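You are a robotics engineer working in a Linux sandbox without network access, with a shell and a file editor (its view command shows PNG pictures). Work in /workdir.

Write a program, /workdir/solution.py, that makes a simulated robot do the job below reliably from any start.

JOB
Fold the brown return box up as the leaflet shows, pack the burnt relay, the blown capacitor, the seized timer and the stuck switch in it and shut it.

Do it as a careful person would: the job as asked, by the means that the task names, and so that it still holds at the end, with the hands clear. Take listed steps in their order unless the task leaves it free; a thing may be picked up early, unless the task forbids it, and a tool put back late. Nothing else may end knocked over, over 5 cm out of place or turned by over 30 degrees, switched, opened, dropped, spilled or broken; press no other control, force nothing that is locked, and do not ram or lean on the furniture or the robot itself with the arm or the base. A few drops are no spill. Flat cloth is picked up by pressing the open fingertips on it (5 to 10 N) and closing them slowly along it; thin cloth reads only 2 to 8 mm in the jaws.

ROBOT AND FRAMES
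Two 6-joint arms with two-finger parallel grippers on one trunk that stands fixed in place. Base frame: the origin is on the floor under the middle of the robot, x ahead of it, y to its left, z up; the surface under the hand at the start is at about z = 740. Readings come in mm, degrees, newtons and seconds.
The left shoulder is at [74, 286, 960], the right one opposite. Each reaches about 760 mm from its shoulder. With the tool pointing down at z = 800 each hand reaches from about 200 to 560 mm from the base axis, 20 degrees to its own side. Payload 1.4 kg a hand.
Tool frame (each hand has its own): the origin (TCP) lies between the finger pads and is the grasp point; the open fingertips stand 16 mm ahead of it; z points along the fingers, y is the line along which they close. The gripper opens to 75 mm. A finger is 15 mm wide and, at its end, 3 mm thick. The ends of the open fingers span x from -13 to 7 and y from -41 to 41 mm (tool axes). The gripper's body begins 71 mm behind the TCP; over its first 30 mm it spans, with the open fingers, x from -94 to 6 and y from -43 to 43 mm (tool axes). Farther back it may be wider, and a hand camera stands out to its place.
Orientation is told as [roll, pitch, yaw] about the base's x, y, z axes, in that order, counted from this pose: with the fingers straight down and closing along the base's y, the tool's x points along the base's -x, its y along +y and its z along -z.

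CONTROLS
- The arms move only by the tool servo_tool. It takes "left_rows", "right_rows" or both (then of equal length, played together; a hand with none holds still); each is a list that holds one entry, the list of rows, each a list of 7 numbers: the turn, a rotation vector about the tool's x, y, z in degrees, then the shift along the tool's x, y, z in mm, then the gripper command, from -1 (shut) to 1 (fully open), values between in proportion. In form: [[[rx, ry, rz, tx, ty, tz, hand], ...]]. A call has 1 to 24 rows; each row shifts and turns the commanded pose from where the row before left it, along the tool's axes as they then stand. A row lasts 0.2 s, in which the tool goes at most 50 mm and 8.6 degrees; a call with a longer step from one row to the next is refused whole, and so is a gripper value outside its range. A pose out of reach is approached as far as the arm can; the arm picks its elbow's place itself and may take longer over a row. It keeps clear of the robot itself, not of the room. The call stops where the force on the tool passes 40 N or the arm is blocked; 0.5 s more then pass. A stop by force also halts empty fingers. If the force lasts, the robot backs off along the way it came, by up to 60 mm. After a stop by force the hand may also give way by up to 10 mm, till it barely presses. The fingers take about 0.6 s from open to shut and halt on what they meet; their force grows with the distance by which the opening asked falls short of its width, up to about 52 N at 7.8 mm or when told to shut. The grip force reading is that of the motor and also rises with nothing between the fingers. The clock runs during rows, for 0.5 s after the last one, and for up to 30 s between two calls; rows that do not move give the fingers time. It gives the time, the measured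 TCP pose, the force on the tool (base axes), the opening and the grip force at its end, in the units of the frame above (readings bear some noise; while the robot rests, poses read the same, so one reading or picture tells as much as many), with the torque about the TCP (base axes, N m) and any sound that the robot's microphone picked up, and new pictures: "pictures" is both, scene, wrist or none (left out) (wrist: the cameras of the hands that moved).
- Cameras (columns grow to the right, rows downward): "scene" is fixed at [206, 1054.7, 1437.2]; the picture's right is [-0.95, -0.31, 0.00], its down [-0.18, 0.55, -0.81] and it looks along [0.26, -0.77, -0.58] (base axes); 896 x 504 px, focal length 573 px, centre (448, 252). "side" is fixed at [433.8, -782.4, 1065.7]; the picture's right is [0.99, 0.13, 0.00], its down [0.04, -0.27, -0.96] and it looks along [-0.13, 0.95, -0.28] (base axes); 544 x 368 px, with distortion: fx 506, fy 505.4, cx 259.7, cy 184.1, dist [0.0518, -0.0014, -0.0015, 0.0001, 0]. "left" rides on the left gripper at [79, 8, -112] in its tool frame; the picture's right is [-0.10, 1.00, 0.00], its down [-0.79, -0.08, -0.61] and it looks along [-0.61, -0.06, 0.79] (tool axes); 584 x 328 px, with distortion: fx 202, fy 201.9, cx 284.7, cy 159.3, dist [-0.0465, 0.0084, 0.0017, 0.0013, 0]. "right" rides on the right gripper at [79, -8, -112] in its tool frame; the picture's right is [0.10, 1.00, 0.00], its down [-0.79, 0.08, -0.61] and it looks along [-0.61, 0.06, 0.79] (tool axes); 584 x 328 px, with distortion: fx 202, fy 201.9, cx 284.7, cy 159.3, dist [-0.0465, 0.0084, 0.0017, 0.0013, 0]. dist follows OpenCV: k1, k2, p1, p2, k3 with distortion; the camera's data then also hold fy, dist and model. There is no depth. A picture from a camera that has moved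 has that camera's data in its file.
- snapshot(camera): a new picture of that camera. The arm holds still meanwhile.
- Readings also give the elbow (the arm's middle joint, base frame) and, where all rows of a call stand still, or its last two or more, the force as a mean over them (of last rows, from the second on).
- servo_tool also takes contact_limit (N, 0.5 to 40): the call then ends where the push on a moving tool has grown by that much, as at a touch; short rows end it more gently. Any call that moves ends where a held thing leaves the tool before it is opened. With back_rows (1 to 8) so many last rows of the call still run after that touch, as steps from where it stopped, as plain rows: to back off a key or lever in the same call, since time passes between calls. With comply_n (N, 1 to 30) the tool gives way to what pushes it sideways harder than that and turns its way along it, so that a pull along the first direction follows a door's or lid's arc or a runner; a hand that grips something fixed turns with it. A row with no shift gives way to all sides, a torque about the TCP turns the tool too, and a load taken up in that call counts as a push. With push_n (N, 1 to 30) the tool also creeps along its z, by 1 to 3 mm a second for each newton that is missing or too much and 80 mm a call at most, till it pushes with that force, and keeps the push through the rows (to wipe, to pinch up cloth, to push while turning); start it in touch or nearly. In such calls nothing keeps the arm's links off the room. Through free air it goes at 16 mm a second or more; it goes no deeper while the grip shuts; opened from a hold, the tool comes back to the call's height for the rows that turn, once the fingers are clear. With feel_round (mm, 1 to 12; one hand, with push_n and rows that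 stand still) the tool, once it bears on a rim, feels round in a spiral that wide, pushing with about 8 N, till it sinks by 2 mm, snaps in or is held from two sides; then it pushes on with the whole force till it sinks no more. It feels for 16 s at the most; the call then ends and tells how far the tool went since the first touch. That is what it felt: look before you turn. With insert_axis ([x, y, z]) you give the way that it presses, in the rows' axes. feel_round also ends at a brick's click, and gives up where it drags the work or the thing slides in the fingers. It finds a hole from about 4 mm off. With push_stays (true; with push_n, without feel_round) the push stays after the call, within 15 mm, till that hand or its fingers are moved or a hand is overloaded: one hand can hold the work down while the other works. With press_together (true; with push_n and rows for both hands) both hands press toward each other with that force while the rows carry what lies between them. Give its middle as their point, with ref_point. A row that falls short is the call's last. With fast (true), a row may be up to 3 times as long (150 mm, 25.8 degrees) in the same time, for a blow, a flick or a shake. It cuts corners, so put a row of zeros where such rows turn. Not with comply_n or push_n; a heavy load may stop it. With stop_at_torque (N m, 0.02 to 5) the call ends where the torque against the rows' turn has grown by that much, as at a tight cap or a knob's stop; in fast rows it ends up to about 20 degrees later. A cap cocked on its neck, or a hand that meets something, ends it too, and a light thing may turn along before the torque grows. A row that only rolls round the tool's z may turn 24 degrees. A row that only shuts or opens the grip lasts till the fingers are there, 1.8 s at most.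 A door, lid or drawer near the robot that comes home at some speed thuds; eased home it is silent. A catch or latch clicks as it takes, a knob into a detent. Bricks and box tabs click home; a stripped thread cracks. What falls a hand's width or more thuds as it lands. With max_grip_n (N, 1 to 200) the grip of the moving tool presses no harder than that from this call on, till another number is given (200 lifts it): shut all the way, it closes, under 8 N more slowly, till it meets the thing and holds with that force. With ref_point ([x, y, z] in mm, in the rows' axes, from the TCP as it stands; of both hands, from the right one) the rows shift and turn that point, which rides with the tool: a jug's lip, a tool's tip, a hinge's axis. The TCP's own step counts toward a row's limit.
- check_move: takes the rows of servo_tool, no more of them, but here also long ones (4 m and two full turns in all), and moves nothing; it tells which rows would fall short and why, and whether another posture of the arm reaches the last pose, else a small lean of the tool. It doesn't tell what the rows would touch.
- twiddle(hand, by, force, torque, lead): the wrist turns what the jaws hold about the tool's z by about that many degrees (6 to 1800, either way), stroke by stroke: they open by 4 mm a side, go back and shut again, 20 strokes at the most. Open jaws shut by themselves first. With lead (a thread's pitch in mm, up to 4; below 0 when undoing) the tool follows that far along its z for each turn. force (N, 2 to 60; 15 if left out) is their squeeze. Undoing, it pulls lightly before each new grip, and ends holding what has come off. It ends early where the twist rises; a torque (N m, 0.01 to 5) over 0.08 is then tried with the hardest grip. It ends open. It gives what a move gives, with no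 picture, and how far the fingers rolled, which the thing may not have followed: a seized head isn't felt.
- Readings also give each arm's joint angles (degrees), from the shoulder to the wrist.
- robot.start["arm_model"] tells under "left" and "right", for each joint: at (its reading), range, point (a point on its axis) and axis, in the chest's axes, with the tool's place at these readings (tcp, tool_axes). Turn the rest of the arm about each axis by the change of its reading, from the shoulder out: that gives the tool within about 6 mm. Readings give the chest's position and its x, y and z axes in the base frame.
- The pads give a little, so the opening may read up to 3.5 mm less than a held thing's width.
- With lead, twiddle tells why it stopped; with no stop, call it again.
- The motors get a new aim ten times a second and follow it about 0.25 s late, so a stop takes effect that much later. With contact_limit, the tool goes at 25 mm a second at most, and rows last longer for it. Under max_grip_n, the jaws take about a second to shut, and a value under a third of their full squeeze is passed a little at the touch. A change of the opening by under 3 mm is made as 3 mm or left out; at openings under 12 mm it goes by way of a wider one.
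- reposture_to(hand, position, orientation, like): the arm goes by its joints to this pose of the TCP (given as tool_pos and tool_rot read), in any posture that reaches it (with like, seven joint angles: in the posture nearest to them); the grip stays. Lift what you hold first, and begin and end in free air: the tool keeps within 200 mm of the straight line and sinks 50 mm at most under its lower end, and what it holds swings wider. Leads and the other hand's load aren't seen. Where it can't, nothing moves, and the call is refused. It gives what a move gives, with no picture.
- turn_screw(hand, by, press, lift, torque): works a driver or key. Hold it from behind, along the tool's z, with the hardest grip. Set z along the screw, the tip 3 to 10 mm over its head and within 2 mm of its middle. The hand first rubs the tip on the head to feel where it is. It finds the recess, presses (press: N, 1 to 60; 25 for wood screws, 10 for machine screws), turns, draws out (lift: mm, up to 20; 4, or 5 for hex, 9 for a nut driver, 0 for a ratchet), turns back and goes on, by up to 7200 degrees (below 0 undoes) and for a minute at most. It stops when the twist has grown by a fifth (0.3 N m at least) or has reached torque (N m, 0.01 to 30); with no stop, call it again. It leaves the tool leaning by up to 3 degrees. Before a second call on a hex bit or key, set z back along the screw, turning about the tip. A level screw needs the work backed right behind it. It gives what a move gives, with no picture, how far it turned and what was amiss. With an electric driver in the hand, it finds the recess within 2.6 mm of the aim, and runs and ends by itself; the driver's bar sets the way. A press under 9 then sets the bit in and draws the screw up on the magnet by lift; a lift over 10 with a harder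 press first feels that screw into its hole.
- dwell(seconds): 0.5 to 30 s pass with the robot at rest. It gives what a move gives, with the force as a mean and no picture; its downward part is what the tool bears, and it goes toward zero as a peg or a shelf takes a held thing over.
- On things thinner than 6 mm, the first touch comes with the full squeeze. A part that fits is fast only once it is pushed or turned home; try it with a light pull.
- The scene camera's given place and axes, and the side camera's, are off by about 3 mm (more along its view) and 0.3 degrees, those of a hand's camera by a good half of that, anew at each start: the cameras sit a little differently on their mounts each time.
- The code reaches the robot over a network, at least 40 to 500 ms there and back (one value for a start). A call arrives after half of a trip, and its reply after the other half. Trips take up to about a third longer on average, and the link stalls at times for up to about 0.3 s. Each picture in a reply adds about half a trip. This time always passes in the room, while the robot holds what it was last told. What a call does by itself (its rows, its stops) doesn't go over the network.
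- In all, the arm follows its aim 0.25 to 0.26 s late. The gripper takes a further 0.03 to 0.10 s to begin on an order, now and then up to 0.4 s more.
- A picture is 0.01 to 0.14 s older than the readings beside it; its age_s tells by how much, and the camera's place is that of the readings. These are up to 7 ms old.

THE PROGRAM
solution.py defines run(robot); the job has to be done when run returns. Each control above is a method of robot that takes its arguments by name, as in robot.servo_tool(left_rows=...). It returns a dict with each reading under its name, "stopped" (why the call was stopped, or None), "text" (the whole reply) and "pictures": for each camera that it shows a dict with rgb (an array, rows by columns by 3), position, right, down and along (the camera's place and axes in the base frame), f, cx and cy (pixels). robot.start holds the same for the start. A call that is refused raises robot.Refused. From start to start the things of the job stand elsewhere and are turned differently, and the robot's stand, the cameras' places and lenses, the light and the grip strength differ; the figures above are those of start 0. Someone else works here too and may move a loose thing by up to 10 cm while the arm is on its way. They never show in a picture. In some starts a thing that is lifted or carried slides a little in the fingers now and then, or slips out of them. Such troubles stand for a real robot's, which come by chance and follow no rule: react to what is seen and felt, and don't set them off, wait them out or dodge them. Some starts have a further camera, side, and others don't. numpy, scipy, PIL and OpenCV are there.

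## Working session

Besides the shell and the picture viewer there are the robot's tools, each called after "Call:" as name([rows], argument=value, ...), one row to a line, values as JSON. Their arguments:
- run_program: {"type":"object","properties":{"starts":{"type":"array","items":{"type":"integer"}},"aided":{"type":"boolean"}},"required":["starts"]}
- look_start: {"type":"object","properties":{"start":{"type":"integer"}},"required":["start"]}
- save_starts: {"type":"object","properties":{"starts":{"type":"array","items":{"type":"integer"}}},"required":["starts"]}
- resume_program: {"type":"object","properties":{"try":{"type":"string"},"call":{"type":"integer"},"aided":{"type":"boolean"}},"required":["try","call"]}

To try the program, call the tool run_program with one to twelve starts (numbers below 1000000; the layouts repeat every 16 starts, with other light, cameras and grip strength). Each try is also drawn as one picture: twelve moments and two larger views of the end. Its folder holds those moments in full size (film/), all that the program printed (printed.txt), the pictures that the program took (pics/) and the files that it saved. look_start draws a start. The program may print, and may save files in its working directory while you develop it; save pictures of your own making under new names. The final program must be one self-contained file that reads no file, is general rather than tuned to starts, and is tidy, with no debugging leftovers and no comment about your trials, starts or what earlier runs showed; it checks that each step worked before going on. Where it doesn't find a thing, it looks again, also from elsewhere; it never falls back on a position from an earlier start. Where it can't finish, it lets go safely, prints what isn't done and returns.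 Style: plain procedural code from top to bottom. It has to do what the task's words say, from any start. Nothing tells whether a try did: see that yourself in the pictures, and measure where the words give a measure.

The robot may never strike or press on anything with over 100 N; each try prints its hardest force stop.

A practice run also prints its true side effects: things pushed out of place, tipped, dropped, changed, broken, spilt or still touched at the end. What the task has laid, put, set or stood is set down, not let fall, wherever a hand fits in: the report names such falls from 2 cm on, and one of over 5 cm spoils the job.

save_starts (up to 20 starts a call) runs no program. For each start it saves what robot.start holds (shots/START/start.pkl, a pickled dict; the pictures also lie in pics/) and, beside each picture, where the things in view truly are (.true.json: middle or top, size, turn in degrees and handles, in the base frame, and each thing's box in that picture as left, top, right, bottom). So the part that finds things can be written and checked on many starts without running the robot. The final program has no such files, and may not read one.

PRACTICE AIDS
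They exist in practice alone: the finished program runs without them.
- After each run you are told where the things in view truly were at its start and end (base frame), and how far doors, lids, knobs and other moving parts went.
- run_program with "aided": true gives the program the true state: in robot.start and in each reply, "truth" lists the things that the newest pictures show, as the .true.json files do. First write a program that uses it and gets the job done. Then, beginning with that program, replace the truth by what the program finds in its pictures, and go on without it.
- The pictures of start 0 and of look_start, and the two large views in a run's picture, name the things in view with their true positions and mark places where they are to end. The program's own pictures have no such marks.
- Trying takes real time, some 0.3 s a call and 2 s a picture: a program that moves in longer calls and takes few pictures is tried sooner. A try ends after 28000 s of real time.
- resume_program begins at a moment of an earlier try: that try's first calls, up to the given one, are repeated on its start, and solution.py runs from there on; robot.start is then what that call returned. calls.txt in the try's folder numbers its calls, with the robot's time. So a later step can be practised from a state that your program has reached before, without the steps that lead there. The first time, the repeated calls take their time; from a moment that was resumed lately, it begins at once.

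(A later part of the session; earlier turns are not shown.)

```bash
cd /workdir; cat p/b_see.py
```

```text
# ---------------------------------------------------------------- the blank

def block(u0, u1, v0, v1):
    return [(u0, v0), (u1, v0), (u1, v1), (u0, v1)]


def list_panels():
    """Name, parent, a point of the crease, the way out from it and the outline, all as it lies flat."""
    panels = [('floor', None, (0, 0), (0, 1), block(-91.5, 91.5, -81.5, 81.5)),
              ('front wall', 'floor', (0, -81.7), (0, -1), block(-92.5, 92.5, -130.8, -81.7)),
              ('wall top', 'front wall', (0, -130.8), (0, -1), block(-88, 88, -137.4, -130.8)),
              ('inner wall', 'wall top', (0, -137.4), (0, -1), block(-86.5, 86.5, -183.5, -137.4)),
              ('back wall', 'floor', (0, 81.5), (0, 1), block(-90, 90, 81.5, 130.4)),
              ('lid', 'back wall', (0, 130.4), (0, 1), block(-86.7, 86.7, 130.4, 283.7)),
              ('flap', 'lid', (0, 283.7), (0, 1), [(-82, 283.7), (82, 283.7), (70, 324), (-70, 324)])]
    for side, s in SIGN.items():
        for name, parent, (u, v), (du, dv), outline in (
                ('side', 'floor', (91.5, 0), (1, 0), block(91.5, 140.5, -78.3, 78.3)),
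                ('front ear', side + ' side', (0, -78.3), (0, -1), [(95.5, -137), (129, -137), (138.5, -119),
                                                                    (138.5, -78.3), (95.5, -78.3)]),
                ('back ear', side + ' side', (0, 78.3), (0, 1), [(94.5, 78.3), (139, 78.3), (139, 115),
                                                                 (128, 134), (94.5, 134)]),
                ('wing', 'lid', (86.7, 0), (1, 0), [(86.7, 136), (104, 145), (118, 161), (128.5, 182),
                                                    (128.5, 260), (86.7, 276)])):
            panels.append((side + ' ' + name, parent, (s * u, v), (s * du, dv),
                           [(s * a, b) for a, b in outline[::s]]))
    return panels


def list_edges():
    """Points along all outlines with their panel and direction, and each outline as half planes."""
    owner, points, along, fences = [], [], [], np.zeros((len(PANELS), 8, 3))
    for k, panel in enumerate(PANELS):
        corners = np.c_[panel[4], np.zeros(len(panel[4]))]
        for j, (a, b) in enumerate(zip(corners, np.roll(corners, -1, 0))):
            n = max(1, round(np.linalg.norm(b - a) / 7))
            out = np.cross(unit(b - a), UP)
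            fences[k, j] = out[0], out[1], -out @ a
            owner += [k] * n
            points += [a + (b - a) * (i + 0.5) / n for i in range(n)]
            along += [unit(b - a)] * n
    return np.array(owner), np.array(points), np.array(along), fences


def line_of(name):
    """A panel and all that it hangs on."""
    return [] if name is None else [name] + line_of(PANELS[NAMES.index(name)][1])


PANELS = list_panels()
NAMES = [panel[0] for panel in PANELS]
OWNER, EDGE, EDGE_WAY, FENCES = list_edges()
HANGS_ON = np.array([[other in line_of(name) for other in NAMES] for name in NAMES])
CREASE = np.array([(*panel[2], 0) for panel in PANELS], float)
AXIS = np.cross([(*panel[3], 0) for panel in PANELS], UP)
FOLDS = 6       # a fit's figures: x, y, z of the box, the camera's turn, the box's heading, the folds


def panel_frames(fit, pivot):
    """Turn and shift that take each panel from the flat blank to where a camera sees it."""
    turns = Rotation.from_rotvec(AXIS * np.radians(fit[FOLDS:])[:, None]).as_matrix()
    error = Rotation.from_rotvec(np.radians(fit[3:6])).as_matrix()
    R, t = [error @ turn(UP, fit[FOLDS] - 90)], [pivot + error @ (fit[:3] + 1.5 * UP - pivot)]
    for k in range(1, len(PANELS)):
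        j = NAMES.index(PANELS[k][1])
        R.append(R[j] @ turns[k])
        t.append(t[j] + R[j] @ (CREASE[k] - turns[k] @ CREASE[k]))
    return np.array(R), np.array(t)


def first_hits(R, t, eye, rays):
    """The nearest panel on each ray (-1 for none) and how far off it is."""
    start = np.einsum('kji,kj->ki', R, eye - t)
    local = np.einsum('kji,nj->kni', R, rays)
    far = -start[:, None, 2] / (local[..., 2] + 1e-9)
    points = start[:, None] + far[..., None] * local
    points[..., 2] = 1
    far[((points @ FENCES.transpose(0, 2, 1)).max(2) > 0.4) | (far < 0)] = 1e6
    return np.where(far.min(0) < 1e6, far.argmin(0), -1), far.min(0)


# ---------------------------------------------------------------- pictures

def project(view, points):
    """Column and row of points; far outside the picture for those that the camera cannot see."""
    d = np.asarray(points, float) - view.position
    z = d @ view.along
    x, y = d @ view.right / np.maximum(z, 1), d @ view.down / np.maximum(z, 1)
    r2 = np.minimum(x * x + y * y, 6)
    k1, k2, p1, p2, k3 = view.dist
    g = 1 + r2 * (k1 + r2 * (k2 + r2 * k3))
    x, y = x * g + 2 * p1 * x * y + p2 * (r2 + 2 * x * x), y * g + p1 * (r2 + 2 * y * y) + 2 * p2 * x * y
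    pixels = np.stack([view.f * x + view.cx - 0.5, view.fy * y + view.cy - 0.5], -1)
    return np.where((z > 1)[..., None], np.clip(pixels, -9000, 9000), -9000).astype(np.float32)


def sample(view, image, points):
    """The image's values at a grid of points; 0 outside it."""
    return cv2.remap(image, project(view, points), None, cv2.INTER_LINEAR)


def robot_hulls(hand, margin):
    """Convex clouds of points that cover a hand and its arm."""
    p, R = read_pose(hand)
    _, _, at, _ = arm_pose(hand, joints(hand))
    half = opening(hand) / 2
    hulls = [[(x, s * (half + y), z) for x, z, thick in ((7, 17, 3), (-7, 17, 3), (9, -72, 26), (-82, -72, 26))
              for y in (0, thick)] for s in (-1, 1)]
    hulls.append([(x, y, z) for x in (-96, 4) for y in (-52, 52) for z in (-65, -101)])
    hulls = [p + np.array(hull, float) @ R.T for hull in hulls]
    balls = unit([(x, y, z) for x in (-1, 0, 1) for y in (-1, 0, 1) for z in (-1, 0, 1) if x or y or z])
    hulls = [(hull[:, None] + margin * balls).reshape(-1, 3) for hull in hulls]
    if margin > 3:
        neck, eye = p + R @ [-44, 0, -115], p + R @ [85, 0, -122]
        for a, b, radius in ((neck, at[4], 42), (neck, eye, 16), (eye, eye, 26), (at[3], at[3], 55),
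                             (at[3], at[2], 45), (at[2], at[1], 50), (at[1], at[0], 60)):
            hulls.append(np.vstack([a + (radius + margin) * balls, b + (radius + margin) * balls]))
    return hulls


def table_grid(x0, x1, y0, y1, step, height=0):
    x, y = np.meshgrid(np.arange(x0, x1, step), np.arange(y0, y1, step), indexing='ij')
    return np.stack([x, y, np.full(x.shape, TABLE + height)], -1)


def make_view(camera, picture):
    """A picture with its camera's data, and maps of what is free of the robot and what is card."""
    view = SimpleNamespace(camera=camera, **{'fy': picture['f'], 'dist': np.zeros(5), **picture})
    view.pivot = tip(camera) if camera in HANDS else np.array(view.position, float)
    view.free = np.ones(view.rgb.shape[:2], np.float32)
    for hand in HANDS:
        for hull in robot_hulls(hand, 2 if hand == camera else 8):
            hull = hull[(hull - view.position) @ view.along > 25]
            if len(hull) > 2:
                cv2.fillConvexPoly(view.free, cv2.convexHull(project(view, hull).astype(np.int32)), 0)
    rgb = cv2.GaussianBlur(view.rgb.astype(np.float32), (0, 0), 0.7)
    grid = table_grid(300, 720, -450, 300, 6)
    seen = sample(view, rgb, grid)[sample(view, view.free, grid) > 0.99]
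    seen = seen if len(seen) > 200 else rgb.reshape(-1, 3)
    warmth = (seen[:, 0] - seen[:, 2]) / (seen[:, 0] + seen[:, 2] + 12)
    grey = seen[warmth < max(0.1, np.percentile(warmth, 10))]
    white = np.median(grey[grey.sum(1) >= np.median(grey.sum(1))], 0)
    view.colour = rgb / white
    red, blue = view.colour[..., 0], view.colour[..., 2]
    view.card = np.clip(((red - blue) / (red + blue + 0.08) - 0.03) / 0.12, 0, 1)
    view.light = np.log(view.colour.mean(2) + 0.08)
    return view


def take_view(camera):
    S.reply = S.robot.snapshot(camera=camera)
    return make_view(camera, S.reply['pictures'][camera])


# ---------------------------------------------------------------- fitting the box to a picture

def visible_edges(view, fit):
    """The outline points that a view should show. Their normals are a pixel long and point off the card."""
    R, t = panel_frames(fit, view.pivot)
    points = np.einsum('nij,nj->ni', R[OWNER], EDGE) + t[OWNER]
    keep = np.flatnonzero(sample(view, view.free, points[None])[0] > 0.99)
    far = np.linalg.norm(points[keep] - view.position, axis=1)
    keep = keep[first_hits(R, t, view.position, unit(points[keep] - view.position))[1] > far - 6]
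    points, owner = points[keep], OWNER[keep]
    rays = unit(points - view.position)
    pixel = ((points - view.position) @ view.along / view.f)[:, None]
    along = np.einsum('nij,nj->ni', R[owner], EDGE_WAY[keep])
    normal = unit(np.cross(along, rays) + 1e-9)
    a, b = (first_hits(R, t, view.position, unit(points + s * normal * (2.5 * pixel + 2) - view.position))[0]
            for s in (-1, 1))
    faces = [R[k, :, 2] * np.sign((R[k, :, 2] * rays).sum(1))[:, None] for k in (a, b)]
    rim = (a < 0) != (b < 0)
    ridge = (a >= 0) & (b >= 0) & ((faces[0] * faces[1]).sum(1) < 0.75)
    normal[a < 0] *= -1
    points = points + normal * (1.5 * rim * np.abs((R[owner, :, 2] * normal).sum(1)))[:, None]
    use = rim | ridge
    return SimpleNamespace(points=points[use], normal=(normal * pixel)[use], along=(along * pixel)[use],
                           owner=owner[use], rim=rim[use], R=R, t=t)


def edge_strength(view, edges, reach):
    """How much each place along each normal, up to reach pixels either way, looks like its edge."""
    steps = np.arange(-reach - 2, reach + 3)[:, None]
    line = edges.points[:, None] + steps * edges.normal[:, None]
    maps = np.dstack([view.card, view.light, view.free])
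    card, light, free = np.moveaxis(
        sum(sample(view, maps, line + s * edges.along[:, None]) for s in (-1.5, 0, 1.5)) / 3, 2, 0)
    rim = (card[:, :-4] + card[:, 1:-3] - card[:, 3:-1] - card[:, 4:]) / 2
    ridge = np.tanh(3.5 * np.abs(light[:, 1:-3] - light[:, 3:-1])) * np.minimum(card[:, :-4], card[:, 4:])
    strength = np.where(edges.rim[:, None], np.maximum(rim, 0), 0.8 * ridge)
    return strength * (np.minimum(free[:, :-4], free[:, 4:]) > 0.99)


def edge_slopes(view, fit, edges):
    """By how many pixels each edge point moves along its normal for each of the fit's figures."""
    normal = edges.normal / (edges.normal ** 2).sum(1)[:, None]
    axes = np.einsum('kij,kj->ki', edges.R, np.vstack([UP, AXIS[1:]]))
    pivots = np.einsum('kij,kj->ki', edges.R, CREASE) + edges.t
    folds = (np.cross(edges.points[:, None] - pivots, normal[:, None]) * axes).sum(2) * HANGS_ON[edges.owner]
    return np.hstack([normal, np.radians(np.cross(edges.points - view.pivot, normal)), np.radians(folds)])


def refine(view, start, guess, doubt, narrowing=(1, 0.7, 0.45, 0.3, 0.2, 0.1, 0.05, 0.02)):
    """Moves a fit from start till the model's edges lie on the picture's, held back by guess and doubt."""
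    fit, left = start.copy(), doubt
    for k in narrowing:
        edges = visible_edges(view, fit)
        if len(edges.rim) < 8:
            break
        J = edge_slopes(view, fit, edges)
        width = np.clip(1.3 * k * np.linalg.norm(J * doubt, axis=1), 1.5, 16)
        reach = int(2 * width.max()) + 1
        steps = np.arange(-reach, reach + 1)
        strength = edge_strength(view, edges, reach)
        liked = strength * np.exp(-0.5 * (steps / width[:, None]) ** 2)
        near = strength ** 3 * (np.abs(steps - steps[liked.argmax(1)][:, None]) <= 2)
        offset = near @ steps / (near.sum(1) + 1e-9)
        trust = np.clip(2 * near.max(1) ** (1 / 3) - 0.4, 0, 1) * (liked.max(1) > 0.05)
        trust *= np.where(edges.rim, 1, 0.5) / (2 + width ** 2 / 4)
        change = np.zeros(len(fit))
        for scale in (1.5, 0.8, 0.5):
            weight = trust / (1 + ((offset - J @ change) / (scale * width + 0.4)) ** 2) ** 2
            A = J.T @ (weight[:, None] * J) + np.diag(doubt ** -2.0)
            change = np.linalg.solve(A, J.T @ (weight * offset) + (guess - fit) / doubt ** 2)
        fit, left = fit + change, np.sqrt(np.diag(np.linalg.inv(A)))
    return fit, left


def support(view, fit):
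    """For each outline point in view: how well the picture bears it out, its panel, and whether it is a rim."""
    edges = visible_edges(view, fit)
    if len(edges.rim) < 8:
        return np.zeros(1), np.zeros(1, int), np.ones(1, bool)
    return np.clip(edge_strength(view, edges, 1).max(1) / 0.5, 0, 1), edges.owner, edges.rim
```

```bash
cd /workdir; cat p/c_look.py
```

```text
def merit(view, fit):
    good, _, rim = support(view, fit)
    return ((good - 0.4) * np.where(rim, 1, 0.6)).sum()


def believable(view, fit):
    good, _, rim = support(view, fit)
    return good[rim].sum() > 14 and good[rim].mean() > 0.6


def search(view, fit, spin, far):
    """Fits, within spin and far of the one given, whose shadows on the table cover most card and least else."""
    cell, half = 5, 76
    x, y = fit[:2] - far - cell * half
    size = 2 * (far + cell * half) + 1
    evidence = sample(view, (2 * view.card - 1) * view.free, table_grid(x, x + size, y, y + size, cell))
    found = []
    for change in np.arange(-spin, spin + 1, 5):
        trial = fit.copy()
        trial[FOLDS] += change
        shape = np.zeros((2 * half + 1, 2 * half + 1), np.uint8)
        for panel, R, t in zip(PANELS, *panel_frames(trial, view.pivot)):
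            rays = np.array(panel[4], float) @ R[:, :2].T + t - view.position
            shadow = view.position + rays * ((TABLE - view.position[2]) / np.minimum(rays[:, 2:], -20))
            cv2.fillConvexPoly(shape, np.round((shadow - fit[:3])[:, 1::-1] / cell + half).astype(np.int32), 1)
        pattern = 2.0 * shape - cv2.dilate(shape, np.ones((9, 9)))
        _, score, _, (j, i) = cv2.minMaxLoc(cv2.matchTemplate(evidence, pattern.astype(np.float32), cv2.TM_CCORR))
        trial[:2] += np.array([i, j]) * cell - far
        found.append((score, trial))
    return [trial for _, trial in sorted(found, key=lambda item: -item[0])[:5]]


def fit_view(view, shift=8, spin=1.5, unsure=()):
    """The best fit of the box near where it is believed to be; unsure gives folds with their ranges."""
    guess = S.fit.copy()
    guess[2:6] = TABLE, 0, 0, S.twist.get(view.camera, 0)
    tilt = (4, 3, 3, 2) if view.camera in HANDS else (1, 0.01, 0.01, 0.01)
    doubt = np.r_[shift, shift, tilt, spin, np.where(S.creased[1:], 3, 0.3)]
    loose = doubt.copy()
    for name, low, high in unsure:
        loose[FOLDS + NAMES.index(name)] = min(8, (high - low) / 4)
    fit, _ = refine(view, guess, guess, loose)
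    good, _, rim = support(view, fit)
    if good[rim].sum() < 0.85 * rim.sum():
        starts = [guess + np.pad(1.5 * shift * way(a)[:2], (0, len(guess) - 2)) for a in range(45, 360, 90)]
        fit = max([fit] + [refine(view, start, guess, loose)[0] for start in starts], key=lambda f: merit(view, f))
    for name, low, high in unsure:
        k = FOLDS + NAMES.index(name)
        trials = [np.r_[fit[:k], a, fit[k + 1:]] for a in (fit[k], *np.arange(low, high + 1, 4))]
        fit = max(trials, key=lambda f: merit(view, f) - 0.02 * abs(f[k] - guess[k]))
        guess[k], doubt[k] = fit[k], 5
    return refine(view, fit, guess, doubt, (0.2, 0.1, 0.05))[0] if unsure else fit


def believe(fit):
    S.fit, S.origin, S.heading = fit, fit[:3], fit[FOLDS]
    S.U, S.V = way(S.heading - 90), way(S.heading)


def locate(view, spin=30, far=130):
    """Looks for the box farther afield in one view. Tells whether it is there."""
    before, fits = S.fit, []
    for trial in search(view, np.r_[S.fit[:2], TABLE, 0, 0, 0, S.fit[FOLDS:]], spin, far):
        S.fit = trial
        fits.append(fit_view(view, 10, 4))
    fit = max(fits, key=lambda f: merit(view, f))
    found = believable(view, fit)
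    believe(fit if found else before)
    return found


def look(camera, shift=8, spin=1.5, unsure=()):
    """Takes a picture and finds the box as that camera has it. Tells whether it lay where it was believed to."""
    view = take_view(camera)
    before = S.fit
    fit = fit_view(view, shift, spin, unsure)
    if not believable(view, fit):
        if not (camera != 'scene' and locate(take_view('scene')) or locate(view)):
            find_again()
            return False
        fit = fit_view(view, 10, 2, unsure)
        if not believable(view, fit):
            return False
    believe(fit)
    S.view = view
    if camera in HANDS:
        S.error[camera] = fit[3:6]
        S.twist[camera] += 0.5 * (fit[5] - S.twist[camera])
    return np.linalg.norm(fit[:2] - before[:2]) < 30


def find_again():
    """Looks for the box from above with each camera in turn."""
    for hand in HANDS:
        if hand not in S.busy:
            go(hand, *lookout(hand), clear=220)
            if locate(take_view(hand), 60, 200):
                return
    if not locate(take_view('scene'), 180, 250):
        raise Trouble('the box is not to be seen')


def lookout(hand, k=0):
    """A place, axes and opening from which a hand's camera sees much of the table."""
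    x, y, lean = ((350, 190, 18), (430, 150, -5), (330, 330, 10))[k]
    return np.array([x, -y * SIGN[hand], TABLE + 220]), upright(0, lean, (-1, 0, 0)), 75


def at(u, v, z=0):
    return S.origin + u * S.U + v * S.V + z * UP


def in_box(point):
    return np.array([S.U, S.V, UP]) @ (point - S.origin)


def fold(name):
    return S.fit[FOLDS + NAMES.index(name)]


def expect(name, angle):
    S.fit[FOLDS + NAMES.index(name)] = angle
    S.creased[NAMES.index(name)] = True


def on_panel(name, u, v, lift=0, folds=()):
    """Where a point of the flat blank is now, or would be with some folds at other angles."""
    fit = np.r_[S.fit[:3], 0, 0, 0, S.fit[FOLDS:]]
    for other, angle in dict(folds).items():
        fit[FOLDS + NAMES.index(other)] = angle
    R, t = panel_frames(fit, S.origin)
    return R[NAMES.index(name)] @ [u, v, lift] + t[NAMES.index(name)]


# ---------------------------------------------------------------- finding the parts and the room to work in

PARTS = {'burnt relay': (40, 32, (5, 8)),       # length, width, and the middle as told from the red label
         'blown capacitor': (47, 33, (0, 7)),
         'seized timer': (54, 44, (11, 11)),
         'stuck switch': (42, 26, (0, 0))}
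PART_TOP = 20.5


def righted(view, error):
    """The view with its camera turned back by the error found for it."""
    T = Rotation.from_rotvec(np.radians(error)).as_matrix().T
    return SimpleNamespace(**{**vars(view), 'position': view.pivot + T @ (view.position - view.pivot),
                              'right': T @ view.right, 'down': T @ view.down, 'along': T @ view.along})


def redness(colour):
    red, green, blue = np.moveaxis(colour, -1, 0)
    return (red - green - np.maximum(green - blue, 0)) / (red + green + 0.15)


def red_marks(view, x0, x1, y0, y1, height=PART_TOP):
    """Middle, direction, length and breadth of each red patch at the height of a part's top."""
    grid = table_grid(x0, x1, y0, y1, 1, height)
    red = cv2.GaussianBlur(sample(view, redness(view.colour) * view.free, grid), (0, 0), 1.5)
    count, labels, stats, _ = cv2.connectedComponentsWithStats((red > 0.055).astype(np.uint8))
    marks = []
    for k in range(1, count):
        if 50 < stats[k, 4] < 650:
            inside = labels == k
            points = grid[inside & (red > 0.4 * np.percentile(red[inside], 90))]
            spreads, axes = np.linalg.eigh(np.cov(points[:, :2].T))
            marks.append((points.mean(0), heading(axes[:, 1]), *np.sqrt(12 * np.abs(spreads[::-1]))))
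    return marks


def patch(view, image, middle, yaw, xs, ys):
    x, y = np.meshgrid(xs, ys, indexing='ij')
    return sample(view, image, middle + x[..., None] * way(yaw) + y[..., None] * way(yaw + 90))


def outline_merit(view, middle, yaw, length, width):
    """How well a top of that size, lying there, is marked out by edges and free of them inside."""
    logs = np.log(patch(view, view.colour, middle, yaw, np.arange(-34, 35), np.arange(-34, 35)) + 0.08)
    a, b, total = round(length / 2), round(width / 2), 0
    for image, a, b in ((logs, a, b), (logs.transpose(1, 0, 2), b, a)):
        steps = np.tanh(5 * np.abs(image[3:] - image[:-3]).max(2))[:, 37 - b:32 + b]
        lines = np.percentile(steps, 30, axis=1)
        total += lines[31 - a:35 - a].max() + lines[31 + a:35 + a].max() - lines[37 - a:29 + a].mean()
    return total / 4


def parts_near(view, place, far=130, height=PART_TOP):
    """The parts that a close view shows round a place: name, middle and direction of each."""
    parts = []
    for label, yaw, length, breadth in red_marks(view, place[0] - far, place[0] + far,
                                                 place[1] - far, place[1] + far, height):
        if not (17 < length < 34 and length > 1.6 * breadth):
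            continue
        red, _, blue = np.median(patch(view, view.colour, label, yaw, np.arange(-16, 17), [-9, 9]), (0, 1))
        options = []
        for name, (long, wide, (dx, dy)) in PARTS.items():
            for a in yaw + np.array([0, -5, 5, 180, 175, 185]):
                middle = label + dx * way(a) + dy * way(a + 90)
                dot = redness(patch(view, view.colour, label, a, np.arange(23, 28), np.arange(18, 23))).mean() > 0.1
                sign = {'seized timer': 2 * dot - 1, 'stuck switch': 2 * (blue - red > 0.15 * (blue + red)) - 1}
                options.append((outline_merit(view, middle, a, long, wide) + 0.6 * sign.get(name, 0), name, middle, a))
        score, name, middle, a = max(options, key=lambda option: option[0])
        if score > 0.25:
            parts.append(SimpleNamespace(name=name, place=middle * [1, 1, 0] + TABLE * UP, yaw=a, score=score))
    return sorted(parts, key=lambda part: np.linalg.norm((part.place - place)[:2]))


def spot_parts(views):
    """Rough places of the parts in distant views."""
    spots = []
    for view in views:
        for middle, _, length, _ in red_marks(view, 130, 780, S.table_end + 15, 240):
            ring = patch(view, view.colour, middle, 0, [-45, 0, 45], [-45, 0, 45]).reshape(-1, 3)
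            plain = (np.ptp(ring, axis=1) < 0.2 * ring.max(1)) & (ring.min(1) > 0.2)
            if length < 40 and plain.sum() >= 3 and not by_leaflet(middle, 0):
                spots.append((np.linalg.norm(middle - view.position) / view.f, middle - PART_TOP * UP))
    places = []
    for _, place in sorted(spots, key=lambda spot: spot[0]):
        if all(np.linalg.norm(place - other) > 42 for other in places):
            places.append(place)
    return places


def by_leaflet(point, margin):
    return (point[..., 0] > S.leaflet[0] - margin) & (point[..., 1] > S.leaflet[1] - margin)


def measure_room(views):
    """Finds the table's right end, and the leaflet's near corner by its brown drawings."""
    ends, drawings = [], []
    for view in views:
        grid = table_grid(470, 660, -560, -280, 4)
        colour, free = sample(view, view.colour, grid), sample(view, view.free, grid) > 0.99
        green = (colour[..., 1] > 1.2 * colour[..., 0]) | (colour.max(2) < 0.12)
        off = (green & free).sum(0) > np.maximum(12, 0.7 * free.sum(0))
        if off.any():
            ends.append(grid[0, off, 1].max())
        grid = table_grid(420, 800, 150, 640, 4)
        u, v = (grid - S.origin) @ S.U, (grid - S.origin) @ S.V
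        brown = (sample(view, view.card * view.free, grid) > 0.8) & ((np.abs(u) > 170) | (np.abs(v - 70) > 285))
        brown = cv2.erode(brown.astype(np.uint8), np.ones((5, 5))) > 0
        drawings += list(grid[brown])
    S.table_end = np.median(ends) if ends else -380
    S.leaflet = np.min(drawings, 0)[:2] - [45, 45] if drawings else np.array([760, 600])
```

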